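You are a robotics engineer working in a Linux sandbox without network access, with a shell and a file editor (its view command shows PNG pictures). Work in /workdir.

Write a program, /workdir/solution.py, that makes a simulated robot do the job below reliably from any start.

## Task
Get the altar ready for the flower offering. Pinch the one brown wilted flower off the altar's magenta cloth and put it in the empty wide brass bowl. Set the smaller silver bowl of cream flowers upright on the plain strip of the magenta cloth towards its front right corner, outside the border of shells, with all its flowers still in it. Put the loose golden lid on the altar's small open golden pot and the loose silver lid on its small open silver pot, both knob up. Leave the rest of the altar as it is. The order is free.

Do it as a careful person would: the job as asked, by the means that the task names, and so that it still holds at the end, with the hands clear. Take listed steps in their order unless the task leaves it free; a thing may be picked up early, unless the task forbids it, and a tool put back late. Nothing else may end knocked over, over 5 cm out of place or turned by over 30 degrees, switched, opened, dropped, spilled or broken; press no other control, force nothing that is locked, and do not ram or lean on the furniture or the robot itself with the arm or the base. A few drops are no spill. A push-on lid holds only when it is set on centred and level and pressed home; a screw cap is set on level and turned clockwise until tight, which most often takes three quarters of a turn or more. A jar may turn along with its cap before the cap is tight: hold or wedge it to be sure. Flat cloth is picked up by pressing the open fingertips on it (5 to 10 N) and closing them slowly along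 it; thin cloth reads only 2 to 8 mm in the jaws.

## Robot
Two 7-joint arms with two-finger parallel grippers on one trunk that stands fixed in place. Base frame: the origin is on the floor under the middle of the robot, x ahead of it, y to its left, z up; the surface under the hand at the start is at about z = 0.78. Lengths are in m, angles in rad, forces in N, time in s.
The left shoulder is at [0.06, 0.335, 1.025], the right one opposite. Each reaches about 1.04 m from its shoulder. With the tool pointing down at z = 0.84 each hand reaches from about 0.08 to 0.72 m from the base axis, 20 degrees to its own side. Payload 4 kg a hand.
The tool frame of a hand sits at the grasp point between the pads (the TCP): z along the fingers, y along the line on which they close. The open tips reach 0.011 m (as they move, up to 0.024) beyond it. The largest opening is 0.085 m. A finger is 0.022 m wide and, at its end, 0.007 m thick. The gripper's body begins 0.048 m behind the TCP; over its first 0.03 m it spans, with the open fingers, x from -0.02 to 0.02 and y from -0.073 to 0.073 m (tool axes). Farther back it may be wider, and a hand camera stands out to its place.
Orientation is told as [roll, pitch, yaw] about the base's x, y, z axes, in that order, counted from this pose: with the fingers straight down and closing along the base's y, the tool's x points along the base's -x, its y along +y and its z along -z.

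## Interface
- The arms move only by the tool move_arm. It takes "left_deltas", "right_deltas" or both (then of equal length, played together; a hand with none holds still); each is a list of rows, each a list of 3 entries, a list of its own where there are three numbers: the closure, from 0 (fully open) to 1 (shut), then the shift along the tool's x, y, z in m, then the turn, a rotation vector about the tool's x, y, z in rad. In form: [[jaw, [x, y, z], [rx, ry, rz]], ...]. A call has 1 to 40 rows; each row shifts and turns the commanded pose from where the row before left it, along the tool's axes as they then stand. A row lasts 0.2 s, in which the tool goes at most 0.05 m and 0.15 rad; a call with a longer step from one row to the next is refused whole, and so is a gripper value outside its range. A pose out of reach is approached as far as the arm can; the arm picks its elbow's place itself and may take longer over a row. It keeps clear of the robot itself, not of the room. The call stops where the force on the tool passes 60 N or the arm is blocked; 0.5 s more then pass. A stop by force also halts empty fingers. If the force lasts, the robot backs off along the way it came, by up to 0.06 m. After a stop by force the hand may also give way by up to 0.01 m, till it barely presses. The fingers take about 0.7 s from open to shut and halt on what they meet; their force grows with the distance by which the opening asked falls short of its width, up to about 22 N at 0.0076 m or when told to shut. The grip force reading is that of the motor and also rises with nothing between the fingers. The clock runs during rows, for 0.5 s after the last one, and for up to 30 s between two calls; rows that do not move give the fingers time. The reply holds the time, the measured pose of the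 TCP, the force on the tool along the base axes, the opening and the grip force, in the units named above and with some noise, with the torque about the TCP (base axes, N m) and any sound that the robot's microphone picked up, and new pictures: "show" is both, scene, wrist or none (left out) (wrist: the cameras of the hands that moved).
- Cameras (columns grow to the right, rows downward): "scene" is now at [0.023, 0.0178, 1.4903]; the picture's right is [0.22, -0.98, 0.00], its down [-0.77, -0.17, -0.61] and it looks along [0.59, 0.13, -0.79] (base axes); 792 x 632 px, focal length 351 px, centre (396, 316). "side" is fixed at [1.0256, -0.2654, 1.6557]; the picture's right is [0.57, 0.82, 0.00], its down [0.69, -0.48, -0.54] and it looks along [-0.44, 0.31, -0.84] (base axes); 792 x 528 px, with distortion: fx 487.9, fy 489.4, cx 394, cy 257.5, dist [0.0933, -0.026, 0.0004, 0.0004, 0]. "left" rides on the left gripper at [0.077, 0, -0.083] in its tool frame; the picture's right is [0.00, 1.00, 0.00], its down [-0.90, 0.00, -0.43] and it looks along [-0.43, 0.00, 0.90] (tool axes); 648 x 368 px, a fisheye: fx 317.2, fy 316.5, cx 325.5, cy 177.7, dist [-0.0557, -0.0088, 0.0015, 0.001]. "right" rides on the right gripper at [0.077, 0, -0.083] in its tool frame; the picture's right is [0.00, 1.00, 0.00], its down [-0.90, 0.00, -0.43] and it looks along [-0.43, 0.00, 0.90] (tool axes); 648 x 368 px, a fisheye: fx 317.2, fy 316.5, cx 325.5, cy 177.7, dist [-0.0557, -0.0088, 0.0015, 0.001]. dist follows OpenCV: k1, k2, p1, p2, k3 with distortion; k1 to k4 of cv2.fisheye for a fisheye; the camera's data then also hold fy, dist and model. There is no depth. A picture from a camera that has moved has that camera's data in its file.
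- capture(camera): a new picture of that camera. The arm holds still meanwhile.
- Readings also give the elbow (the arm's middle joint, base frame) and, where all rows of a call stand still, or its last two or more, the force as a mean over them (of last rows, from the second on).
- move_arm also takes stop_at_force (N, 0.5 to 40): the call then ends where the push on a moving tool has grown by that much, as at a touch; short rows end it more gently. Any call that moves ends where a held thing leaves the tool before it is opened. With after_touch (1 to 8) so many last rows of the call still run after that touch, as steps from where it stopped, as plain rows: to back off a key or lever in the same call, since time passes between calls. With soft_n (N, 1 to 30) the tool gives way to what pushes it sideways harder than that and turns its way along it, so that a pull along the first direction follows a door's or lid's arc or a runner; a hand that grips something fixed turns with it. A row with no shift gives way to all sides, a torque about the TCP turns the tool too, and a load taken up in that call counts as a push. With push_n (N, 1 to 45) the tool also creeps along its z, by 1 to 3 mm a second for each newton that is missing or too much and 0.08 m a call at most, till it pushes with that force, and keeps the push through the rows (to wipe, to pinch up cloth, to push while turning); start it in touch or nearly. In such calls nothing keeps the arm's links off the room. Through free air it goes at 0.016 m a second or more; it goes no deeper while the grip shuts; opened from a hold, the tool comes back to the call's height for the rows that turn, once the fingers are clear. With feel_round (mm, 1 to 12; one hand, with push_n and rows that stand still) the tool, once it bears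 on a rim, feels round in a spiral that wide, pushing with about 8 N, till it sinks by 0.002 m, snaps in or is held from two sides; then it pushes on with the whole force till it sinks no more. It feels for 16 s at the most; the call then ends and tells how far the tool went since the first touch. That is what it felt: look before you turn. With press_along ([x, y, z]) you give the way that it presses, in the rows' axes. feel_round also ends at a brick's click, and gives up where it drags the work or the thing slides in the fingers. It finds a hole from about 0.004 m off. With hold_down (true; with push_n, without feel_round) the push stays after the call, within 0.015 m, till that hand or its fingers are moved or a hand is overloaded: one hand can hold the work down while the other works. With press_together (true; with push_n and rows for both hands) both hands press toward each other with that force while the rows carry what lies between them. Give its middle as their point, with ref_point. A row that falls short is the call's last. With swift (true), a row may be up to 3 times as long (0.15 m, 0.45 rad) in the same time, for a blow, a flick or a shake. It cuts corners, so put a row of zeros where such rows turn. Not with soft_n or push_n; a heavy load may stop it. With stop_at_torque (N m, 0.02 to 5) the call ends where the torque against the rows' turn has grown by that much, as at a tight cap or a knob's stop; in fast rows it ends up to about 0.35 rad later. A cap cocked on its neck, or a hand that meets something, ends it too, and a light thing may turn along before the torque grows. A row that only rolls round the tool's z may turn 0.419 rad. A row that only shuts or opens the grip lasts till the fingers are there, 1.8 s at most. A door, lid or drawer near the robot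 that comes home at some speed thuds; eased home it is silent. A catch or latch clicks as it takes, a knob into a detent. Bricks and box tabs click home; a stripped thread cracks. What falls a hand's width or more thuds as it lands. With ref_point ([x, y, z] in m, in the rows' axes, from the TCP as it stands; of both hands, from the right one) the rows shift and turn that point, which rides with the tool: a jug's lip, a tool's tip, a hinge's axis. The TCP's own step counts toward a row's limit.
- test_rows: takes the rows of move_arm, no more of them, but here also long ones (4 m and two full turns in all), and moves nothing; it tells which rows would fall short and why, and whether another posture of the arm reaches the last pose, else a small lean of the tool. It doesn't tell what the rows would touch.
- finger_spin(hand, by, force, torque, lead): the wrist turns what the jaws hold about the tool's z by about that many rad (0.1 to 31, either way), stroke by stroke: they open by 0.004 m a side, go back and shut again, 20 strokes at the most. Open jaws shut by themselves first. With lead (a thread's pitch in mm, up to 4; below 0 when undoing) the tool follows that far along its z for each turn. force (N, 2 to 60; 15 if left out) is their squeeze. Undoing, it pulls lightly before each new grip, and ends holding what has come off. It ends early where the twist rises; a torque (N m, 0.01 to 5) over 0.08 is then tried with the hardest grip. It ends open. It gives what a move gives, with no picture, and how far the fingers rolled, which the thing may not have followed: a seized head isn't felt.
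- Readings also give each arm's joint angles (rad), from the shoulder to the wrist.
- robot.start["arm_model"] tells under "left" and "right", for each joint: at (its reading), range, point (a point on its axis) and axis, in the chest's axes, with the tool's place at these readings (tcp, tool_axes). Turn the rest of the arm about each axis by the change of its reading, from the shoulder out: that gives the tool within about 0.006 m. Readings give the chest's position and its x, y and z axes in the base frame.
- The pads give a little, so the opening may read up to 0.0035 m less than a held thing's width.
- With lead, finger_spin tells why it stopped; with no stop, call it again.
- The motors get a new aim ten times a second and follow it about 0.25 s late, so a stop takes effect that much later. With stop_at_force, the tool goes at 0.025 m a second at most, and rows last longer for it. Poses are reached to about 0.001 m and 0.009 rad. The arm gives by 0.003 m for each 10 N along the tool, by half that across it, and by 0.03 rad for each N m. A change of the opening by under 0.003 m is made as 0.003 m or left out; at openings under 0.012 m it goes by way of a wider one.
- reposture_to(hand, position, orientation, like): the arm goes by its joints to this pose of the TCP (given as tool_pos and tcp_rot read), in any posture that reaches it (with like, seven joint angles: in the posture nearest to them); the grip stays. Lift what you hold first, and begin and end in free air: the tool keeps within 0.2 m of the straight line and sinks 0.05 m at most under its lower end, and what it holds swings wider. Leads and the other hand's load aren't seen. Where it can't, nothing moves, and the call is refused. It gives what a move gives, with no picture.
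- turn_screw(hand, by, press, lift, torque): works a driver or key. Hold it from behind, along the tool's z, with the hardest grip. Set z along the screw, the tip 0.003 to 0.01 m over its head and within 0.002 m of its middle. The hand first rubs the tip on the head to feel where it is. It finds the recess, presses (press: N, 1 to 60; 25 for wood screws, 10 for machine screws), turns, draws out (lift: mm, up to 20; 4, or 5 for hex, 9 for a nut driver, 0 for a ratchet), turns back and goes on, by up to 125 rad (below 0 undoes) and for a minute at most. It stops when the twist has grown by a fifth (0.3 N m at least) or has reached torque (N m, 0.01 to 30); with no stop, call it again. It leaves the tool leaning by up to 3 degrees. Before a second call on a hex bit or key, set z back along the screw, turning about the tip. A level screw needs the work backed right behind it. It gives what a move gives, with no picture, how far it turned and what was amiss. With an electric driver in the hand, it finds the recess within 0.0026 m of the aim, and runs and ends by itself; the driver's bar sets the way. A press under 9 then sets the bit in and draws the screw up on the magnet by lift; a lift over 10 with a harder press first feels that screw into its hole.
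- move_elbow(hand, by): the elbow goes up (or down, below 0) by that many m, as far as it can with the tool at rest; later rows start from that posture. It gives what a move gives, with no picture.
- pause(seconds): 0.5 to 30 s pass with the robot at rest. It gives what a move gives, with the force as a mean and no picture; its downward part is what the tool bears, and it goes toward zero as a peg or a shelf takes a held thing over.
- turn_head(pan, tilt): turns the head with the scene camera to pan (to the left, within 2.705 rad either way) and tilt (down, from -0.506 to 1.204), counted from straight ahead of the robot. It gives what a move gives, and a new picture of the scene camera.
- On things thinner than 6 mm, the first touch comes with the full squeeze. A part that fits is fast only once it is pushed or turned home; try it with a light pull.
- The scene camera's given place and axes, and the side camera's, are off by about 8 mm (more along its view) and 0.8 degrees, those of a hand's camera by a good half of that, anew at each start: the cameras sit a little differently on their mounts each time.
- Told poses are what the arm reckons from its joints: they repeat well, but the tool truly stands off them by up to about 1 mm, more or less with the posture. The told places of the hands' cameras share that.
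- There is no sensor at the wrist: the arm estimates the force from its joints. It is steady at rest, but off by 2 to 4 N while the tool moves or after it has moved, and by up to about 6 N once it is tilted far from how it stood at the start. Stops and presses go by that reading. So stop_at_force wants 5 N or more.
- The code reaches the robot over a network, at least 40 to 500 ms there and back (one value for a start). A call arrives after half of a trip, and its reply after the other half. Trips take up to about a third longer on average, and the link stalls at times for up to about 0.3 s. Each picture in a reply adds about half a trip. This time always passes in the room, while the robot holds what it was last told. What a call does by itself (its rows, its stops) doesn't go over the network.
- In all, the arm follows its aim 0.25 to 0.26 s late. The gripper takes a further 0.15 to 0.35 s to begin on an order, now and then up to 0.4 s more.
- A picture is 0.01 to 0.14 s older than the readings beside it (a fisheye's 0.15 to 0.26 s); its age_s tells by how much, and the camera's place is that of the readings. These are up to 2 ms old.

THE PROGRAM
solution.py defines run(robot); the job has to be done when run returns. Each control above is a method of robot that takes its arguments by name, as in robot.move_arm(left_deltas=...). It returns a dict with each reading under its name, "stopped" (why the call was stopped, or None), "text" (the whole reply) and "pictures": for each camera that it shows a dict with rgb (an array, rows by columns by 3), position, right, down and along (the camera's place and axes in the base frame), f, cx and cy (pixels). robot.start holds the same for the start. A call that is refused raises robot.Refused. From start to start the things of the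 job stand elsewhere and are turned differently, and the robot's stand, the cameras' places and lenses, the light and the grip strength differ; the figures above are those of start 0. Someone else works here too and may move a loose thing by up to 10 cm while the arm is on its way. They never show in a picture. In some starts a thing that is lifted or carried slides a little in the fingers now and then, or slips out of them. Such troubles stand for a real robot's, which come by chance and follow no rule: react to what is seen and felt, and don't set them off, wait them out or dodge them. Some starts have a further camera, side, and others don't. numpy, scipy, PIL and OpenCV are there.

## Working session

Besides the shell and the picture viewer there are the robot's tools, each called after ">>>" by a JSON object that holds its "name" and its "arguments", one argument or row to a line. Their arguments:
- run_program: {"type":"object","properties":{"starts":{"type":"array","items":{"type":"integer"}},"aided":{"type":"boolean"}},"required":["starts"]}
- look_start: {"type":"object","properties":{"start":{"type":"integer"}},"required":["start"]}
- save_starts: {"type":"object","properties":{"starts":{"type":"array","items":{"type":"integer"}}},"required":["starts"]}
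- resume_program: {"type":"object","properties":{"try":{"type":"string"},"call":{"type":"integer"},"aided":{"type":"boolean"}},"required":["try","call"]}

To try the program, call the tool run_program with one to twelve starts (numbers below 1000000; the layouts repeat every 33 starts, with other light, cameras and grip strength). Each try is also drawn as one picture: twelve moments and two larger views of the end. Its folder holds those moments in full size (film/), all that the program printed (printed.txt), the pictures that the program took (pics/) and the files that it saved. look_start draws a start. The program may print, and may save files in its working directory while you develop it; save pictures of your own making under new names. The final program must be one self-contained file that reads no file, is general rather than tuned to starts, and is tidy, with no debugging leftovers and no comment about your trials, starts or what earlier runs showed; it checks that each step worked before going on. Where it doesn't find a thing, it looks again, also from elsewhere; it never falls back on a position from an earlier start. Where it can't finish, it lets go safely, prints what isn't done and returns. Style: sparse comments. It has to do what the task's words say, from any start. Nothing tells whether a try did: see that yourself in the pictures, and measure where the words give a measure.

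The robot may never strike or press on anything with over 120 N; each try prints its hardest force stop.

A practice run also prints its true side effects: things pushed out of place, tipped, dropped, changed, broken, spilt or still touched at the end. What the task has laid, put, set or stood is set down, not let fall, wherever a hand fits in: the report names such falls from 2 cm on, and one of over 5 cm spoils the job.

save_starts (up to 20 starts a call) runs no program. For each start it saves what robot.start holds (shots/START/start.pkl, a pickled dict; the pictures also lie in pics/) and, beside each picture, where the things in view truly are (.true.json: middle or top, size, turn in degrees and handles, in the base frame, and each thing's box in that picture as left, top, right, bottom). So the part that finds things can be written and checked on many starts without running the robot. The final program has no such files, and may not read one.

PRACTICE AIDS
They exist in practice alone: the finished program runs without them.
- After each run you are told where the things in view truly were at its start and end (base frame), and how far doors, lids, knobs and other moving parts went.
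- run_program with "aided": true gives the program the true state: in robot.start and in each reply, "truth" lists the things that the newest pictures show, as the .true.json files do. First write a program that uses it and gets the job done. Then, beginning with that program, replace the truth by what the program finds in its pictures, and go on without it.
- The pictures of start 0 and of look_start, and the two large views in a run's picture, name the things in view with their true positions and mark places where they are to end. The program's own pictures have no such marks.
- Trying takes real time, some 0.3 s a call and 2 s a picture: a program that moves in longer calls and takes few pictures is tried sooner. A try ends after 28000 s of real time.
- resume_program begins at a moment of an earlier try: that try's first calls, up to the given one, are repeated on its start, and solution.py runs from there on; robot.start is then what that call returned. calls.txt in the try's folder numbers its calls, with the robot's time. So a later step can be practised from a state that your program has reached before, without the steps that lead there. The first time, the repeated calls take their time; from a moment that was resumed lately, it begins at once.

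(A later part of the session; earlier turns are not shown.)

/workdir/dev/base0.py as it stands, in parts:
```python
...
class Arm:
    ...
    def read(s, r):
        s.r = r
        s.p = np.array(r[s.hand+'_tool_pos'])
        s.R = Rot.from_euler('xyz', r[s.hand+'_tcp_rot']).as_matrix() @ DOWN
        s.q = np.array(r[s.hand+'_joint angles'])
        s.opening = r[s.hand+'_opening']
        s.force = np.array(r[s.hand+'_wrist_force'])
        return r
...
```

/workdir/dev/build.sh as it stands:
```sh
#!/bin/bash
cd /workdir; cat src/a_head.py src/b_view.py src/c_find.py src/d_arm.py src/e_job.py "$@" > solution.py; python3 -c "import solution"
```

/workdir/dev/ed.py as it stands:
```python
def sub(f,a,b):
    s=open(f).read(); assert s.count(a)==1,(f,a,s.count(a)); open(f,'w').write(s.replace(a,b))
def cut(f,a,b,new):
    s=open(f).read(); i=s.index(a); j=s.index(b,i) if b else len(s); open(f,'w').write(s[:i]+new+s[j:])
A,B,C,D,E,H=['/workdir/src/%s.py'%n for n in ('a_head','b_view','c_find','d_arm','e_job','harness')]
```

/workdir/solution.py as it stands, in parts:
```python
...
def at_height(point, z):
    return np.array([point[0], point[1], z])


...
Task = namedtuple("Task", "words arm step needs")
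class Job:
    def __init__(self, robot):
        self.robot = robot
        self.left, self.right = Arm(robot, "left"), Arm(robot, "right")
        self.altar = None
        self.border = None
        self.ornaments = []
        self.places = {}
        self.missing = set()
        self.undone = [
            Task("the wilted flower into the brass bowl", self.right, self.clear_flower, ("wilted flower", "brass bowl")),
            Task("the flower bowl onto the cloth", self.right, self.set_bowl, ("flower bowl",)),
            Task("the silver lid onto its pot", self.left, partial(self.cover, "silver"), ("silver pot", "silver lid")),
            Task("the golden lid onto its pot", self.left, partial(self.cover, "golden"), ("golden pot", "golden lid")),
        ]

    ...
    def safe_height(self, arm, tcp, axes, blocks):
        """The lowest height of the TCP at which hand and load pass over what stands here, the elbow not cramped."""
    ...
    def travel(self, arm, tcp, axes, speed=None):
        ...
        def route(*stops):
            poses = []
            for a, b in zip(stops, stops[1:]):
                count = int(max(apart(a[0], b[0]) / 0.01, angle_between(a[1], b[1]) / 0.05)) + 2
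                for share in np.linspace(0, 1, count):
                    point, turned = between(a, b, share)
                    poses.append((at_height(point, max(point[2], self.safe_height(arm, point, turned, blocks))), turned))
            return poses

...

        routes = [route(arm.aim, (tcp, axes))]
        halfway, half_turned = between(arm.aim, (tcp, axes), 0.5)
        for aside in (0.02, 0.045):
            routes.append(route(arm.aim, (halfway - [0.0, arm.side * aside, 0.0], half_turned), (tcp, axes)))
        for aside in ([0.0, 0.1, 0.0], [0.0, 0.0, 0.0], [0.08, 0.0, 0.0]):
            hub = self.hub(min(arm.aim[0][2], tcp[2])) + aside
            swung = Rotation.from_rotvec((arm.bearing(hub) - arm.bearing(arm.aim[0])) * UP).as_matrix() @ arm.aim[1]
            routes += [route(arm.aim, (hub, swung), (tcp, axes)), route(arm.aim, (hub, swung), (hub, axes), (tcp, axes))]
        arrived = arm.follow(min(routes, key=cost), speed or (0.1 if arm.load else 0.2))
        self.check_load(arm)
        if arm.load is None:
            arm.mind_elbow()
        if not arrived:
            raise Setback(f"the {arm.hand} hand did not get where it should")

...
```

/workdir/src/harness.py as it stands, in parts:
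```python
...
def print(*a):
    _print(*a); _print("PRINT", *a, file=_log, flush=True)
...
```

>>> {"name": "run_program", "arguments": {
  "starts": [129,130,131,114,115,100,101,103,104,108]
}}

```text
start 129: the program crashed; ended at 92 s after 56 calls; force stops 0; side effects: none; picture: runs/025_start129/film.png
truly, at the start (base frame, m): wilted jasmine flower middle [0.735, -0.182, 0.857], turned 86.0 degrees; brass offering bowl middle [0.515, -0.085, 0.802], turned -90.0 degrees; small flower bowl middle [0.62, -0.001, 0.797], turned -90.0 degrees; magenta cloth top [0.765, -0.213, 0.855], turned -92.0 degrees; golden turmeric pot lid middle [0.56, 0.247, 0.792], turned -147.0 degrees; golden turmeric pot middle [0.727, 0.218, 0.868], turned -65.0 degrees; silver kumkum pot lid middle [0.414, 0.353, 0.799], turned 163.0 degrees; silver kumkum pot middle [0.824, 0.203, 0.867], turned 54.0 degrees; white tube rack middle [0.517, -0.375, 0.9], turned -88.0 degrees; shallow white basket middle [0.517, -0.375, 0.953], turned -88.0 degrees; teaspoon middle [0.495, 0.085, 0.787], turned -82.0 degrees; cowrie shell middle [0.708, 0.14, 0.86], turned 92.0 degrees; cowrie shell middle [0.706, 0.118, 0.859], turned 93.0 degrees; soap paste dish middle [0.51, -0.578, 0.787], turned -90.0 degrees; steel water jug middle [0.55, -0.68, 0.843], turned -90.0 degrees; cowrie shell middle [0.707, 0.088, 0.86], turned -97.0 degrees
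truly, at the end (base frame, m): wilted jasmine flower middle [0.514, -0.084, 0.787], turned -178.0 degrees; brass offering bowl middle [0.515, -0.085, 0.802], turned -90.0 degrees; small flower bowl middle [0.62, -0.001, 0.797], turned -90.0 degrees; magenta cloth top [0.765, -0.213, 0.855], turned -92.0 degrees; golden turmeric pot lid middle [0.56, 0.247, 0.792], turned -147.0 degrees; golden turmeric pot middle [0.727, 0.218, 0.868], turned -65.0 degrees; silver kumkum pot lid middle [0.414, 0.353, 0.799], turned 163.0 degrees; silver kumkum pot middle [0.824, 0.203, 0.867], turned 54.0 degrees; cream jasmine flower middle [0.614, -0.019, 0.808], turned 13.0 degrees; cream jasmine flower middle [0.605, -0.009, 0.802], turned -178.0 degrees; cream jasmine flower middle [0.602, -0.001, 0.808], turned -24.0 degrees; cream jasmine flower middle [0.605, -0.002, 0.797], turned -56.0 degrees; cream jasmine flower middle [0.62, -0.017, 0.797], turned 125.0 degrees; cream jasmine flower middle [0.628, -0.017, 0.802], turned -37.0 degrees; cream jasmine flower middle [0.635, -0.012, 0.808], turned 94.0 degrees; cream jasmine flower middle [0.613, 0.014, 0.802], turned 26.0 degrees
Traceback (most recent call last):
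  File "solution.py", line 1195, in run
    _run(_Spy(robot))
    ~~~~^^^^^^^^^^^^^
  File "solution.py", line 1123, in run
    job.carry_out()
    ~~~~~~~~~~~~~^^
  File "solution.py", line 1113, in carry_out
    if self.attempt(arm, task.step, task.needs):
       ~~~~~~~~~~~~^^^^^^^^^^^^^^^^^^^^^^^^^^^^
  File "solution.py", line 1097, in attempt
    step(arm)
    ~~~~^^^^^
  File "solution.py", line 943, in clear_flower
    if find_petals(view, place + 0.005 * UP, 0.028, least=0.075) is None:
       ~~~~~~~~~~~^^^^^^^^^^^^^^^^^^^^^^^^^^^^^^^^^^^^^^^^^^^^^^
  File "solution.py", line 1206, in find_petals
    _print("     P", round(reach, 3), r and (round(float(r[0]), 2), np.round((r[1] - t[0])[:2] * 1000, 1)), file=_log)
                                                                                     ~^^^
TypeError: 'NoneType' object is not subscriptable

start 130: the program crashed; ended at 115 s after 61 calls; force stops 0; side effects: none; picture: runs/025_start130/film.png
truly, at the start (base frame, m): wilted jasmine flower middle [0.72, -0.24, 0.857], turned -89.0 degrees; brass offering bowl middle [0.515, -0.135, 0.802], turned -90.0 degrees; small flower bowl middle [0.62, -0.051, 0.797], turned -90.0 degrees; magenta cloth top [0.765, -0.262, 0.855], turned -92.0 degrees; golden turmeric pot lid middle [0.399, 0.024, 0.792], turned 55.0 degrees; golden turmeric pot middle [0.76, 0.149, 0.868], turned -90.0 degrees; silver kumkum pot lid middle [0.335, 0.124, 0.799], turned -171.0 degrees; silver kumkum pot middle [0.848, 0.146, 0.867], turned -90.0 degrees; white tube rack middle [0.517, -0.425, 0.9], turned -88.0 degrees; shallow white basket middle [0.517, -0.425, 0.953], turned -88.0 degrees; teaspoon middle [0.495, 0.035, 0.787], turned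 -82.0 degrees; cowrie shell middle [0.708, 0.091, 0.86], turned 92.0 degrees; cowrie shell middle [0.706, 0.068, 0.859], turned 93.0 degrees; soap paste dish middle [0.51, -0.628, 0.787], turned -90.0 degrees; cowrie shell middle [0.728, 0.096, 0.859], turned 1.0 degrees; cowrie shell middle [0.707, 0.038, 0.86], turned -97.0 degrees
truly, at the end (base frame, m): wilted jasmine flower middle [0.513, -0.135, 0.787], turned -14.0 degrees; brass offering bowl middle [0.515, -0.135, 0.802], turned -90.0 degrees; small flower bowl middle [0.62, -0.051, 0.797], turned -90.0 degrees; magenta cloth top [0.765, -0.262, 0.855], turned -92.0 degrees; golden turmeric pot lid middle [0.399, 0.024, 0.792], turned 55.0 degrees; golden turmeric pot middle [0.76, 0.149, 0.868], turned -90.0 degrees; silver kumkum pot lid middle [0.335, 0.124, 0.799], turned -171.0 degrees; silver kumkum pot middle [0.848, 0.146, 0.867], turned -90.0 degrees; cream jasmine flower middle [0.614, -0.068, 0.808], turned 13.0 degrees; cream jasmine flower middle [0.605, -0.059, 0.802], turned -178.0 degrees; cream jasmine flower middle [0.602, -0.051, 0.808], turned -24.0 degrees; cream jasmine flower middle [0.605, -0.052, 0.797], turned -56.0 degrees; cream jasmine flower middle [0.62, -0.067, 0.797], turned 125.0 degrees; cream jasmine flower middle [0.628, -0.067, 0.802], turned -37.0 degrees; cream jasmine flower middle [0.635, -0.062, 0.808], turned 94.0 degrees; cream jasmine flower middle [0.613, -0.036, 0.802], turned 26.0 degrees
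Traceback (most recent call last):
  File "solution.py", line 1195, in run
    _run(_Spy(robot))
    ~~~~^^^^^^^^^^^^^
  File "solution.py", line 1123, in run
    job.carry_out()
    ~~~~~~~~~~~~~^^
  File "solution.py", line 1113, in carry_out
    if self.attempt(arm, task.step, task.needs):
       ~~~~~~~~~~~~^^^^^^^^^^^^^^^^^^^^^^^^^^^^
  File "solution.py", line 1097, in attempt
    step(arm)
    ~~~~^^^^^
  File "solution.py", line 943, in clear_flower
    if find_petals(view, place + 0.005 * UP, 0.028, least=0.075) is None:
       ~~~~~~~~~~~^^^^^^^^^^^^^^^^^^^^^^^^^^^^^^^^^^^^^^^^^^^^^^
  File "solution.py", line 1206, in find_petals
    _print("     P", round(reach, 3), r and (round(float(r[0]), 2), np.round((r[1] - t[0])[:2] * 1000, 1)), file=_log)
                                                                                     ~^^^
TypeError: 'NoneType' object is not subscriptable

start 131: the program crashed; ended at 114 s after 66 calls; force stops 0; side effects: none; picture: runs/025_start131/film.png
truly, at the start (base frame, m): wilted jasmine flower middle [0.72, -0.191, 0.857], turned -90.0 degrees; brass offering bowl middle [0.498, -0.094, 0.802], turned -25.0 degrees; small flower bowl middle [0.62, -0.001, 0.797], turned -90.0 degrees; magenta cloth top [0.765, -0.213, 0.855], turned -92.0 degrees; golden turmeric pot lid middle [0.406, 0.285, 0.792], turned -134.0 degrees; golden turmeric pot middle [0.752, 0.22, 0.868], turned 36.0 degrees; silver kumkum pot lid middle [0.374, 0.108, 0.799], turned 47.0 degrees; silver kumkum pot middle [0.848, 0.196, 0.867], turned -90.0 degrees; white tube rack middle [0.517, -0.375, 0.9], turned -88.0 degrees; shallow white basket middle [0.517, -0.375, 0.953], turned -88.0 degrees; cowrie shell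 middle [0.696, -0.123, 0.86], turned 92.0 degrees; cowrie shell middle [0.698, -0.098, 0.859], turned 87.0 degrees; cowrie shell middle [0.706, -0.143, 0.86], turned -1.0 degrees; cowrie shell middle [0.699, -0.072, 0.86], turned -93.0 degrees; cream jasmine flower middle [0.614, -0.019, 0.808], turned 13.0 degrees; cream jasmine flower middle [0.602, -0.001, 0.808], turned -24.0 degrees
truly, at the end (base frame, m): wilted jasmine flower middle [0.497, -0.095, 0.787], turned 7.0 degrees; brass offering bowl middle [0.498, -0.094, 0.802], turned -25.0 degrees; small flower bowl middle [0.62, -0.001, 0.797], turned -90.0 degrees; magenta cloth top [0.765, -0.213, 0.855], turned -92.0 degrees; golden turmeric pot lid middle [0.406, 0.285, 0.792], turned -134.0 degrees; golden turmeric pot middle [0.752, 0.22, 0.868], turned 36.0 degrees; silver kumkum pot lid middle [0.374, 0.108, 0.799], turned 47.0 degrees; silver kumkum pot middle [0.848, 0.196, 0.867], turned -90.0 degrees; cream jasmine flower middle [0.614, -0.019, 0.808], turned 13.0 degrees; cream jasmine flower middle [0.605, -0.009, 0.802], turned -178.0 degrees; cream jasmine flower middle [0.602, -0.001, 0.808], turned -24.0 degrees; cream jasmine flower middle [0.605, -0.002, 0.797], turned -56.0 degrees; cream jasmine flower middle [0.62, -0.017, 0.797], turned 125.0 degrees; cream jasmine flower middle [0.628, -0.017, 0.802], turned -37.0 degrees; teaspoon middle [0.495, 0.085, 0.787], turned -82.0 degrees; cream jasmine flower middle [0.613, 0.014, 0.802], turned 26.0 degrees
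Traceback (most recent call last):
  File "solution.py", line 1195, in run
    _run(_Spy(robot))
    ~~~~^^^^^^^^^^^^^
  File "solution.py", line 1123, in run
    job.carry_out()
    ~~~~~~~~~~~~~^^
  File "solution.py", line 1113, in carry_out
    if self.attempt(arm, task.step, task.needs):
       ~~~~~~~~~~~~^^^^^^^^^^^^^^^^^^^^^^^^^^^^
  File "solution.py", line 1097, in attempt
    step(arm)
    ~~~~^^^^^
  File "solution.py", line 943, in clear_flower
    if find_petals(view, place + 0.005 * UP, 0.028, least=0.075) is None:
       ~~~~~~~~~~~^^^^^^^^^^^^^^^^^^^^^^^^^^^^^^^^^^^^^^^^^^^^^^
  File "solution.py", line 1206, in find_petals
    _print("     P", round(reach, 3), r and (round(float(r[0]), 2), np.round((r[1] - t[0])[:2] * 1000, 1)), file=_log)
                                                                                     ~^^^
TypeError: 'NoneType' object is not subscriptable

start 114: the program crashed; ended at 110 s after 68 calls; force stops 0; side effects: none; picture: runs/025_start114/film.png
truly, at the start (base frame, m): wilted jasmine flower middle [0.731, -0.253, 0.857], turned 85.0 degrees; brass offering bowl middle [0.515, -0.135, 0.802], turned -90.0 degrees; small flower bowl middle [0.62, -0.051, 0.797], turned -90.0 degrees; magenta cloth top [0.765, -0.262, 0.855], turned -92.0 degrees; golden turmeric pot lid middle [0.398, -0.054, 0.792], turned 64.0 degrees; golden turmeric pot middle [0.73, 0.166, 0.868], turned -123.0 degrees; silver kumkum pot lid middle [0.423, 0.349, 0.799], turned -73.0 degrees; silver kumkum pot middle [1.003, 0.142, 0.867], turned 79.0 degrees; white tube rack middle [0.517, -0.425, 0.9], turned -88.0 degrees; shallow white basket middle [0.517, -0.425, 0.953], turned -88.0 degrees; teaspoon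 middle [0.495, 0.035, 0.787], turned -82.0 degrees; cowrie shell middle [0.708, 0.091, 0.86], turned 92.0 degrees; cowrie shell middle [0.706, 0.068, 0.859], turned 93.0 degrees; cowrie shell middle [0.707, 0.038, 0.86], turned -97.0 degrees; cowrie shell middle [0.728, 0.096, 0.859], turned 1.0 degrees; cream jasmine flower middle [0.615, -0.034, 0.808], turned 176.0 degrees
truly, at the end (base frame, m): wilted jasmine flower middle [0.515, -0.135, 0.787], turned 102.0 degrees; brass offering bowl middle [0.515, -0.135, 0.802], turned -90.0 degrees; small flower bowl middle [0.62, -0.051, 0.797], turned -90.0 degrees; magenta cloth top [0.765, -0.262, 0.855], turned -92.0 degrees; golden turmeric pot lid middle [0.398, -0.054, 0.792], turned 64.0 degrees; golden turmeric pot middle [0.73, 0.166, 0.868], turned -123.0 degrees; silver kumkum pot lid middle [0.423, 0.349, 0.799], turned -73.0 degrees; silver kumkum pot middle [1.003, 0.142, 0.867], turned 79.0 degrees; cream jasmine flower middle [0.614, -0.068, 0.808], turned 13.0 degrees; cream jasmine flower middle [0.605, -0.059, 0.802], turned -178.0 degrees; cream jasmine flower middle [0.602, -0.051, 0.808], turned -24.0 degrees; cream jasmine flower middle [0.605, -0.052, 0.797], turned -56.0 degrees; cream jasmine flower middle [0.62, -0.067, 0.797], turned 125.0 degrees; cream jasmine flower middle [0.628, -0.067, 0.802], turned -37.0 degrees; cream jasmine flower middle [0.635, -0.062, 0.808], turned 94.0 degrees; cream jasmine flower middle [0.613, -0.036, 0.802], turned 26.0 degrees
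Traceback (most recent call last):
  File "solution.py", line 1195, in run
    _run(_Spy(robot))
    ~~~~^^^^^^^^^^^^^
  File "solution.py", line 1123, in run
    job.carry_out()
    ~~~~~~~~~~~~~^^
  File "solution.py", line 1113, in carry_out
    if self.attempt(arm, task.step, task.needs):
       ~~~~~~~~~~~~^^^^^^^^^^^^^^^^^^^^^^^^^^^^
  File "solution.py", line 1097, in attempt
    step(arm)
    ~~~~^^^^^
  File "solution.py", line 943, in clear_flower
    if find_petals(view, place + 0.005 * UP, 0.028, least=0.075) is None:
       ~~~~~~~~~~~^^^^^^^^^^^^^^^^^^^^^^^^^^^^^^^^^^^^^^^^^^^^^^
  File "solution.py", line 1206, in find_petals
    _print("     P", round(reach, 3), r and (round(float(r[0]), 2), np.round((r[1] - t[0])[:2] * 1000, 1)), file=_log)
                                                                                     ~^^^
TypeError: 'NoneType' object is not subscriptable

start 115: the program crashed; ended at 124 s after 71 calls; force stops 0; side effects: none; picture: runs/025_start115/film.png
truly, at the start (base frame, m): wilted jasmine flower middle [0.77, -0.241, 0.857], turned -90.0 degrees; brass offering bowl middle [0.565, -0.135, 0.802], turned -90.0 degrees; small flower bowl middle [0.67, -0.051, 0.797], turned -90.0 degrees; magenta cloth top [0.815, -0.263, 0.855], turned -92.0 degrees; golden turmeric pot lid middle [0.637, 0.027, 0.792], turned -115.0 degrees; golden turmeric pot middle [0.783, 0.167, 0.868], turned -36.0 degrees; silver kumkum pot lid middle [0.511, 0.244, 0.799], turned 92.0 degrees; silver kumkum pot middle [1.046, 0.16, 0.867], turned -96.0 degrees; white tube rack middle [0.567, -0.425, 0.9], turned -88.0 degrees; shallow white basket middle [0.567, -0.425, 0.953], turned -88.0 degrees; teaspoon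 middle [0.545, 0.035, 0.787], turned -82.0 degrees; soap paste dish middle [0.56, -0.628, 0.787], turned -90.0 degrees; steel water jug middle [0.6, -0.73, 0.843], turned -90.0 degrees; tamarind paste dish middle [0.56, 0.44, 0.787], turned -90.0 degrees; cowrie shell middle [0.758, 0.09, 0.86], turned 92.0 degrees; cowrie shell middle [0.756, 0.068, 0.859], turned 93.0 degrees
truly, at the end (base frame, m): wilted jasmine flower middle [0.565, -0.136, 0.787], turned -147.0 degrees; brass offering bowl middle [0.565, -0.135, 0.802], turned -90.0 degrees; small flower bowl middle [0.67, -0.051, 0.797], turned -90.0 degrees; magenta cloth top [0.815, -0.263, 0.855], turned -92.0 degrees; golden turmeric pot lid middle [0.637, 0.027, 0.792], turned -115.0 degrees; golden turmeric pot middle [0.783, 0.167, 0.868], turned -36.0 degrees; silver kumkum pot lid middle [0.511, 0.244, 0.799], turned 92.0 degrees; silver kumkum pot middle [1.046, 0.16, 0.867], turned -96.0 degrees; cream jasmine flower middle [0.664, -0.069, 0.808], turned 13.0 degrees; cream jasmine flower middle [0.654, -0.059, 0.802], turned -178.0 degrees; cream jasmine flower middle [0.652, -0.051, 0.808], turned -24.0 degrees; cream jasmine flower middle [0.655, -0.052, 0.797], turned -56.0 degrees; cream jasmine flower middle [0.67, -0.067, 0.797], turned 125.0 degrees; cream jasmine flower middle [0.678, -0.067, 0.802], turned -37.0 degrees; cream jasmine flower middle [0.663, -0.036, 0.802], turned 26.0 degrees; cream jasmine flower middle [0.685, -0.062, 0.808], turned 94.0 degrees
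Traceback (most recent call last):
  File "solution.py", line 1195, in run
    _run(_Spy(robot))
    ~~~~^^^^^^^^^^^^^
  File "solution.py", line 1123, in run
    job.carry_out()
    ~~~~~~~~~~~~~^^
  File "solution.py", line 1113, in carry_out
    if self.attempt(arm, task.step, task.needs):
       ~~~~~~~~~~~~^^^^^^^^^^^^^^^^^^^^^^^^^^^^
  File "solution.py", line 1097, in attempt
    step(arm)
    ~~~~^^^^^
  File "solution.py", line 943, in clear_flower
    if find_petals(view, place + 0.005 * UP, 0.028, least=0.075) is None:
       ~~~~~~~~~~~^^^^^^^^^^^^^^^^^^^^^^^^^^^^^^^^^^^^^^^^^^^^^^
  File "solution.py", line 1206, in find_petals
    _print("     P", round(reach, 3), r and (round(float(r[0]), 2), np.round((r[1] - t[0])[:2] * 1000, 1)), file=_log)
                                                                                     ~^^^
TypeError: 'NoneType' object is not subscriptable

start 100: the program crashed; ended at 97 s after 56 calls; force stops 0; side effects: none; picture: runs/025_start100/film.png
truly, at the start (base frame, m): wilted jasmine flower middle [0.72, -0.241, 0.857], turned -90.0 degrees; brass offering bowl middle [0.515, -0.135, 0.802], turned -90.0 degrees; small flower bowl middle [0.62, -0.051, 0.797], turned -90.0 degrees; magenta cloth top [0.765, -0.262, 0.855], turned -92.0 degrees; golden turmeric pot lid middle [0.347, 0.077, 0.792], turned -101.0 degrees; golden turmeric pot middle [0.742, 0.17, 0.868], turned 68.0 degrees; silver kumkum pot lid middle [0.482, 0.331, 0.799], turned 7.0 degrees; silver kumkum pot middle [0.848, 0.146, 0.867], turned -90.0 degrees; white tube rack middle [0.517, -0.425, 0.9], turned -88.0 degrees; shallow white basket middle [0.517, -0.425, 0.953], turned -88.0 degrees; soap paste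 dish middle [0.51, -0.628, 0.787], turned -90.0 degrees; teaspoon middle [0.495, 0.035, 0.787], turned -82.0 degrees; steel water jug middle [0.55, -0.73, 0.843], turned -90.0 degrees; cowrie shell middle [0.708, 0.091, 0.86], turned 92.0 degrees; cowrie shell middle [0.706, 0.068, 0.859], turned 93.0 degrees; cowrie shell middle [0.707, 0.038, 0.86], turned -97.0 degrees
truly, at the end (base frame, m): wilted jasmine flower middle [0.513, -0.136, 0.787], turned -4.0 degrees; brass offering bowl middle [0.515, -0.135, 0.802], turned -90.0 degrees; small flower bowl middle [0.62, -0.051, 0.797], turned -90.0 degrees; magenta cloth top [0.765, -0.262, 0.855], turned -92.0 degrees; golden turmeric pot lid middle [0.347, 0.077, 0.792], turned -101.0 degrees; golden turmeric pot middle [0.742, 0.17, 0.868], turned 68.0 degrees; silver kumkum pot lid middle [0.482, 0.331, 0.799], turned 7.0 degrees; silver kumkum pot middle [0.848, 0.146, 0.867], turned -90.0 degrees; cream jasmine flower middle [0.614, -0.068, 0.808], turned 13.0 degrees; cream jasmine flower middle [0.605, -0.059, 0.802], turned -178.0 degrees; cream jasmine flower middle [0.602, -0.051, 0.808], turned -24.0 degrees; cream jasmine flower middle [0.605, -0.052, 0.797], turned -56.0 degrees; cream jasmine flower middle [0.62, -0.067, 0.797], turned 125.0 degrees; cream jasmine flower middle [0.628, -0.067, 0.802], turned -37.0 degrees; cream jasmine flower middle [0.635, -0.062, 0.808], turned 94.0 degrees; cream jasmine flower middle [0.613, -0.036, 0.802], turned 26.0 degrees
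Traceback (most recent call last):
  File "solution.py", line 1195, in run
    _run(_Spy(robot))
    ~~~~^^^^^^^^^^^^^
  File "solution.py", line 1123, in run
    job.carry_out()
    ~~~~~~~~~~~~~^^
  File "solution.py", line 1113, in carry_out
    if self.attempt(arm, task.step, task.needs):
       ~~~~~~~~~~~~^^^^^^^^^^^^^^^^^^^^^^^^^^^^
  File "solution.py", line 1097, in attempt
    step(arm)
    ~~~~^^^^^
  File "solution.py", line 943, in clear_flower
    if find_petals(view, place + 0.005 * UP, 0.028, least=0.075) is None:
       ~~~~~~~~~~~^^^^^^^^^^^^^^^^^^^^^^^^^^^^^^^^^^^^^^^^^^^^^^
  File "solution.py", line 1206, in find_petals
    _print("     P", round(reach, 3), r and (round(float(r[0]), 2), np.round((r[1] - t[0])[:2] * 1000, 1)), file=_log)
                                                                                     ~^^^
TypeError: 'NoneType' object is not subscriptable

start 101: the program crashed; ended at 123 s after 68 calls; force stops 0; side effects: none; picture: runs/025_start101/film.png
truly, at the start (base frame, m): wilted jasmine flower middle [0.739, -0.287, 0.857], turned 114.0 degrees; brass offering bowl middle [0.515, -0.185, 0.802], turned -90.0 degrees; small flower bowl middle [0.62, -0.101, 0.797], turned -90.0 degrees; magenta cloth top [0.765, -0.312, 0.855], turned -92.0 degrees; golden turmeric pot lid middle [0.459, 0.106, 0.792], turned -158.0 degrees; golden turmeric pot middle [0.749, 0.114, 0.868], turned -93.0 degrees; silver kumkum pot lid middle [0.415, -0.022, 0.799], turned 65.0 degrees; silver kumkum pot middle [0.848, 0.096, 0.867], turned -90.0 degrees; teaspoon middle [0.495, -0.015, 0.787], turned -82.0 degrees; white tube rack middle [0.517, -0.475, 0.9], turned -88.0 degrees; shallow white basket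 middle [0.517, -0.475, 0.953], turned -88.0 degrees; cowrie shell middle [0.708, 0.041, 0.86], turned 92.0 degrees; cowrie shell middle [0.706, 0.018, 0.859], turned 93.0 degrees; cowrie shell middle [0.707, -0.012, 0.86], turned -97.0 degrees; cowrie shell middle [0.728, 0.046, 0.859], turned 1.0 degrees; cream jasmine flower middle [0.615, -0.084, 0.808], turned 176.0 degrees
truly, at the end (base frame, m): wilted jasmine flower middle [0.515, -0.186, 0.787], turned -151.0 degrees; brass offering bowl middle [0.515, -0.185, 0.802], turned -90.0 degrees; small flower bowl middle [0.62, -0.101, 0.797], turned -90.0 degrees; magenta cloth top [0.765, -0.312, 0.855], turned -92.0 degrees; golden turmeric pot lid middle [0.459, 0.106, 0.792], turned -158.0 degrees; golden turmeric pot middle [0.749, 0.114, 0.868], turned -93.0 degrees; silver kumkum pot lid middle [0.415, -0.022, 0.799], turned 65.0 degrees; silver kumkum pot middle [0.848, 0.096, 0.867], turned -90.0 degrees; cream jasmine flower middle [0.614, -0.118, 0.808], turned 13.0 degrees; cream jasmine flower middle [0.605, -0.109, 0.802], turned -178.0 degrees; cream jasmine flower middle [0.602, -0.101, 0.808], turned -24.0 degrees; cream jasmine flower middle [0.605, -0.102, 0.797], turned -56.0 degrees; cream jasmine flower middle [0.62, -0.117, 0.797], turned 125.0 degrees; cream jasmine flower middle [0.628, -0.117, 0.802], turned -37.0 degrees; cream jasmine flower middle [0.613, -0.086, 0.802], turned 26.0 degrees; cream jasmine flower middle [0.635, -0.112, 0.808], turned 94.0 degrees
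Traceback (most recent call last):
  File "solution.py", line 1195, in run
    _run(_Spy(robot))
    ~~~~^^^^^^^^^^^^^
  File "solution.py", line 1123, in run
    job.carry_out()
    ~~~~~~~~~~~~~^^
  File "solution.py", line 1113, in carry_out
    if self.attempt(arm, task.step, task.needs):
       ~~~~~~~~~~~~^^^^^^^^^^^^^^^^^^^^^^^^^^^^
  File "solution.py", line 1097, in attempt
    step(arm)
    ~~~~^^^^^
  File "solution.py", line 943, in clear_flower
    if find_petals(view, place + 0.005 * UP, 0.028, least=0.075) is None:
       ~~~~~~~~~~~^^^^^^^^^^^^^^^^^^^^^^^^^^^^^^^^^^^^^^^^^^^^^^
  File "solution.py", line 1206, in find_petals
    _print("     P", round(reach, 3), r and (round(float(r[0]), 2), np.round((r[1] - t[0])[:2] * 1000, 1)), file=_log)
                                                                                     ~^^^
TypeError: 'NoneType' object is not subscriptable

start 103: the program crashed; ended at 107 s after 66 calls; force stops 0; side effects: none; picture: runs/025_start103/film.png
truly, at the start (base frame, m): wilted jasmine flower middle [0.702, -0.304, 0.858], turned 53.0 degrees; brass offering bowl middle [0.515, -0.185, 0.802], turned -90.0 degrees; small flower bowl middle [0.62, -0.101, 0.797], turned -90.0 degrees; magenta cloth top [0.765, -0.313, 0.855], turned -92.0 degrees; golden turmeric pot lid middle [0.582, 0.075, 0.792], turned 165.0 degrees; golden turmeric pot middle [0.71, 0.107, 0.868], turned 30.0 degrees; silver kumkum pot lid middle [0.408, 0.135, 0.799], turned -31.0 degrees; silver kumkum pot middle [0.822, 0.12, 0.867], turned 163.0 degrees; white tube rack middle [0.517, -0.475, 0.9], turned -88.0 degrees; shallow white basket middle [0.517, -0.475, 0.953], turned -88.0 degrees; teaspoon middle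 [0.495, -0.015, 0.787], turned -82.0 degrees; cowrie shell middle [0.708, 0.04, 0.86], turned 92.0 degrees; cowrie shell middle [0.706, 0.018, 0.859], turned 93.0 degrees; soap paste dish middle [0.51, -0.678, 0.787], turned -90.0 degrees; cowrie shell middle [0.707, -0.012, 0.86], turned -97.0 degrees; cowrie shell middle [0.728, 0.046, 0.859], turned 1.0 degrees
truly, at the end (base frame, m): wilted jasmine flower middle [0.514, -0.185, 0.787], turned 68.0 degrees; brass offering bowl middle [0.515, -0.185, 0.802], turned -90.0 degrees; small flower bowl middle [0.62, -0.101, 0.797], turned -90.0 degrees; magenta cloth top [0.765, -0.313, 0.855], turned -92.0 degrees; golden turmeric pot lid middle [0.582, 0.075, 0.792], turned 165.0 degrees; golden turmeric pot middle [0.71, 0.107, 0.868], turned 30.0 degrees; silver kumkum pot lid middle [0.408, 0.135, 0.799], turned -31.0 degrees; silver kumkum pot middle [0.822, 0.12, 0.867], turned 163.0 degrees; cream jasmine flower middle [0.614, -0.119, 0.808], turned 13.0 degrees; cream jasmine flower middle [0.604, -0.109, 0.802], turned -178.0 degrees; cream jasmine flower middle [0.602, -0.101, 0.808], turned -24.0 degrees; cream jasmine flower middle [0.605, -0.102, 0.797], turned -56.0 degrees; cream jasmine flower middle [0.62, -0.117, 0.797], turned 125.0 degrees; cream jasmine flower middle [0.628, -0.117, 0.802], turned -37.0 degrees; cream jasmine flower middle [0.613, -0.086, 0.802], turned 26.0 degrees; cream jasmine flower middle [0.635, -0.112, 0.808], turned 94.0 degrees
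Traceback (most recent call last):
  File "solution.py", line 1195, in run
    _run(_Spy(robot))
    ~~~~^^^^^^^^^^^^^
  File "solution.py", line 1123, in run
    job.carry_out()
    ~~~~~~~~~~~~~^^
  File "solution.py", line 1113, in carry_out
    if self.attempt(arm, task.step, task.needs):
       ~~~~~~~~~~~~^^^^^^^^^^^^^^^^^^^^^^^^^^^^
  File "solution.py", line 1097, in attempt
    step(arm)
    ~~~~^^^^^
  File "solution.py", line 943, in clear_flower
    if find_petals(view, place + 0.005 * UP, 0.028, least=0.075) is None:
       ~~~~~~~~~~~^^^^^^^^^^^^^^^^^^^^^^^^^^^^^^^^^^^^^^^^^^^^^^
  File "solution.py", line 1206, in find_petals
    _print("     P", round(reach, 3), r and (round(float(r[0]), 2), np.round((r[1] - t[0])[:2] * 1000, 1)), file=_log)
                                                                                     ~^^^
TypeError: 'NoneType' object is not subscriptable

start 104: the program crashed; ended at 114 s after 70 calls; force stops 0; side effects: none; picture: runs/025_start104/film.png
truly, at the start (base frame, m): wilted jasmine flower middle [0.77, -0.241, 0.857], turned -90.0 degrees; brass offering bowl middle [0.546, -0.127, 0.802], turned 109.0 degrees; small flower bowl middle [0.67, -0.051, 0.797], turned -90.0 degrees; magenta cloth top [0.815, -0.263, 0.855], turned -92.0 degrees; golden turmeric pot lid middle [0.596, 0.2, 0.792], turned -169.0 degrees; golden turmeric pot middle [0.805, 0.158, 0.868], turned 179.0 degrees; silver kumkum pot lid middle [0.458, 0.336, 0.799], turned -8.0 degrees; silver kumkum pot middle [0.873, 0.153, 0.867], turned 49.0 degrees; white tube rack middle [0.567, -0.425, 0.9], turned -88.0 degrees; shallow white basket middle [0.567, -0.425, 0.953], turned -88.0 degrees; teaspoon middle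 [0.545, 0.035, 0.787], turned -82.0 degrees; soap paste dish middle [0.56, -0.628, 0.787], turned -90.0 degrees; cowrie shell middle [0.758, 0.09, 0.86], turned 92.0 degrees; cowrie shell middle [0.756, 0.068, 0.859], turned 93.0 degrees; cream jasmine flower middle [0.665, -0.034, 0.808], turned 176.0 degrees; cowrie shell middle [0.757, 0.038, 0.86], turned -97.0 degrees
truly, at the end (base frame, m): wilted jasmine flower middle [0.546, -0.128, 0.787], turned -146.0 degrees; brass offering bowl middle [0.546, -0.127, 0.802], turned 109.0 degrees; small flower bowl middle [0.67, -0.051, 0.797], turned -90.0 degrees; golden turmeric pot lid middle [0.596, 0.2, 0.792], turned -169.0 degrees; golden turmeric pot middle [0.805, 0.158, 0.868], turned 179.0 degrees; silver kumkum pot lid middle [0.458, 0.336, 0.799], turned -8.0 degrees; silver kumkum pot middle [0.873, 0.153, 0.867], turned 49.0 degrees; cream jasmine flower middle [0.652, -0.051, 0.808], turned -24.0 degrees; cream jasmine flower middle [0.654, -0.059, 0.802], turned -178.0 degrees; cream jasmine flower middle [0.664, -0.069, 0.808], turned 13.0 degrees; cream jasmine flower middle [0.655, -0.052, 0.797], turned -56.0 degrees; teaspoon middle [0.545, 0.035, 0.787], turned -82.0 degrees; cream jasmine flower middle [0.67, -0.067, 0.797], turned 125.0 degrees; cream jasmine flower middle [0.678, -0.067, 0.802], turned -37.0 degrees; cream jasmine flower middle [0.663, -0.036, 0.802], turned 26.0 degrees; cream jasmine flower middle [0.665, -0.034, 0.808], turned 176.0 degrees
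Traceback (most recent call last):
  File "solution.py", line 1195, in run
    _run(_Spy(robot))
    ~~~~^^^^^^^^^^^^^
  File "solution.py", line 1123, in run
    job.carry_out()
    ~~~~~~~~~~~~~^^
  File "solution.py", line 1113, in carry_out
    if self.attempt(arm, task.step, task.needs):
       ~~~~~~~~~~~~^^^^^^^^^^^^^^^^^^^^^^^^^^^^
  File "solution.py", line 1097, in attempt
    step(arm)
    ~~~~^^^^^
  File "solution.py", line 943, in clear_flower
    if find_petals(view, place + 0.005 * UP, 0.028, least=0.075) is None:
       ~~~~~~~~~~~^^^^^^^^^^^^^^^^^^^^^^^^^^^^^^^^^^^^^^^^^^^^^^
  File "solution.py", line 1206, in find_petals
    _print("     P", round(reach, 3), r and (round(float(r[0]), 2), np.round((r[1] - t[0])[:2] * 1000, 1)), file=_log)
                                                                                     ~^^^
TypeError: 'NoneType' object is not subscriptable

start 108: the program crashed; ended at 112 s after 62 calls; force stops 0; side effects: none; picture: runs/025_start108/film.png
truly, at the start (base frame, m): wilted jasmine flower middle [0.717, -0.179, 0.857], turned -105.0 degrees; brass offering bowl middle [0.515, -0.085, 0.802], turned -90.0 degrees; small flower bowl middle [0.62, -0.001, 0.797], turned -90.0 degrees; magenta cloth top [0.765, -0.213, 0.855], turned -92.0 degrees; golden turmeric pot lid middle [0.38, 0.238, 0.792], turned -118.0 degrees; golden turmeric pot middle [0.744, 0.207, 0.868], turned 22.0 degrees; silver kumkum pot lid middle [0.499, 0.322, 0.799], turned -173.0 degrees; silver kumkum pot middle [0.842, 0.222, 0.867], turned 162.0 degrees; white tube rack middle [0.517, -0.375, 0.9], turned -88.0 degrees; shallow white basket middle [0.517, -0.375, 0.953], turned -88.0 degrees; soap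 paste dish middle [0.51, -0.578, 0.787], turned -90.0 degrees; steel water jug middle [0.55, -0.68, 0.843], turned -90.0 degrees; teaspoon middle [0.495, 0.085, 0.787], turned -82.0 degrees; steel water pot middle [0.635, -0.432, 0.813], turned -90.0 degrees; oiled cotton wick middle [0.682, 0.31, 0.824], turned -70.0 degrees; copper cup middle [0.54, -0.8, 0.818], turned -90.0 degrees
truly, at the end (base frame, m): wilted jasmine flower middle [0.515, -0.086, 0.787], turned 10.0 degrees; brass offering bowl middle [0.515, -0.085, 0.802], turned -90.0 degrees; small flower bowl middle [0.62, -0.001, 0.797], turned -90.0 degrees; magenta cloth top [0.765, -0.213, 0.855], turned -92.0 degrees; golden turmeric pot lid middle [0.38, 0.238, 0.792], turned -118.0 degrees; golden turmeric pot middle [0.744, 0.207, 0.868], turned 22.0 degrees; silver kumkum pot lid middle [0.499, 0.322, 0.799], turned -173.0 degrees; silver kumkum pot middle [0.842, 0.222, 0.867], turned 162.0 degrees; cream jasmine flower middle [0.614, -0.019, 0.808], turned 13.0 degrees; cream jasmine flower middle [0.605, -0.009, 0.802], turned -178.0 degrees; cream jasmine flower middle [0.602, -0.001, 0.808], turned -24.0 degrees; cream jasmine flower middle [0.605, -0.002, 0.797], turned -56.0 degrees; cream jasmine flower middle [0.62, -0.017, 0.797], turned 125.0 degrees; cream jasmine flower middle [0.628, -0.017, 0.802], turned -37.0 degrees; cream jasmine flower middle [0.635, -0.012, 0.808], turned 94.0 degrees; cream jasmine flower middle [0.613, 0.014, 0.802], turned 26.0 degrees
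Traceback (most recent call last):
  File "solution.py", line 1195, in run
    _run(_Spy(robot))
    ~~~~^^^^^^^^^^^^^
  File "solution.py", line 1123, in run
    job.carry_out()
    ~~~~~~~~~~~~~^^
  File "solution.py", line 1113, in carry_out
    if self.attempt(arm, task.step, task.needs):
       ~~~~~~~~~~~~^^^^^^^^^^^^^^^^^^^^^^^^^^^^
  File "solution.py", line 1097, in attempt
    step(arm)
    ~~~~^^^^^
  File "solution.py", line 943, in clear_flower
    if find_petals(view, place + 0.005 * UP, 0.028, least=0.075) is None:
       ~~~~~~~~~~~^^^^^^^^^^^^^^^^^^^^^^^^^^^^^^^^^^^^^^^^^^^^^^
  File "solution.py", line 1206, in find_petals
    _print("     P", round(reach, 3), r and (round(float(r[0]), 2), np.round((r[1] - t[0])[:2] * 1000, 1)), file=_log)
                                                                                     ~^^^
TypeError: 'NoneType' object is not subscriptable
```

```bash
cd /workdir && sed -i 's/r and (round(float(r\[0\]), 2), np.round/r and (round(float(r[0]), 2), t and np.round/' src/harness.py && dev/build.sh && awk 'length>120{print FILENAME": "FNR": "length}' src/[a-e]_*.py; python3 - <<'E'
import ast,re,collections
src=open('/workdir/solution.py').read()
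t=ast.parse(src)
names=collections.Counter(re.findall(r'\w+',src))
for n in ast.walk(t):
    if isinstance(n,(ast.FunctionDef,ast.ClassDef)) and names[n.name]<2: print('unused def',n.name)
    if isinstance(n,ast.FunctionDef):
        st={x.id for x in ast.walk(n) if isinstance(x,ast.Name) and isinstance(x.ctx,ast.Store)}|{a.arg for a in n.args.args}
        ld={x.id for x in ast.walk(n) if isinstance(x,ast.Name) and isinstance(x.ctx,ast.Load)}
        u=st-ld-{'_','self'}
        if u: print(n.name,u)
for n in t.body:
    if isinstance(n,ast.Assign) and names[n.targets[0].id]<2: print('unused',n.targets[0].id)
print(len(src.splitlines()))
E
```

```text
src/e_job.py: 16: 122
src/e_job.py: 70: 121
src/e_job.py: 85: 121
1129
```

```bash
cd /workdir && cat > /tmp/e.py <<'E'
exec(open('/workdir/dev/ed.py').read())
sub(E,'''            Task("the wilted flower into the brass bowl", self.right, self.clear_flower, ("wilted flower", "brass bowl")),''','''            Task("the wilted flower into its bowl", self.right, self.clear_flower, ("wilted flower", "brass bowl")),''')
sub(E,'''                    poses.append((at_height(point, max(point[2], self.safe_height(arm, point, turned, blocks))), turned))
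''','''                    height = max(point[2], self.safe_height(arm, point, turned, blocks))
                    poses.append((at_height(point, height), turned))
''')
sub(E,'''            routes += [route(arm.aim, (hub, swung), (tcp, axes)), route(arm.aim, (hub, swung), (hub, axes), (tcp, axes))]
''','''            routes.append(route(arm.aim, (hub, swung), (tcp, axes)))
            routes.append(route(arm.aim, (hub, swung), (hub, axes), (tcp, axes)))
''')
E
python3 /tmp/e.py; dev/build.sh; awk 'length>120' solution.py; tail -5 solution.py
```

```text
        print(setback)
    for task in job.undone:
        print("Not done:", task.words)
    if not job.undone:
        print("The altar is ready.")
```

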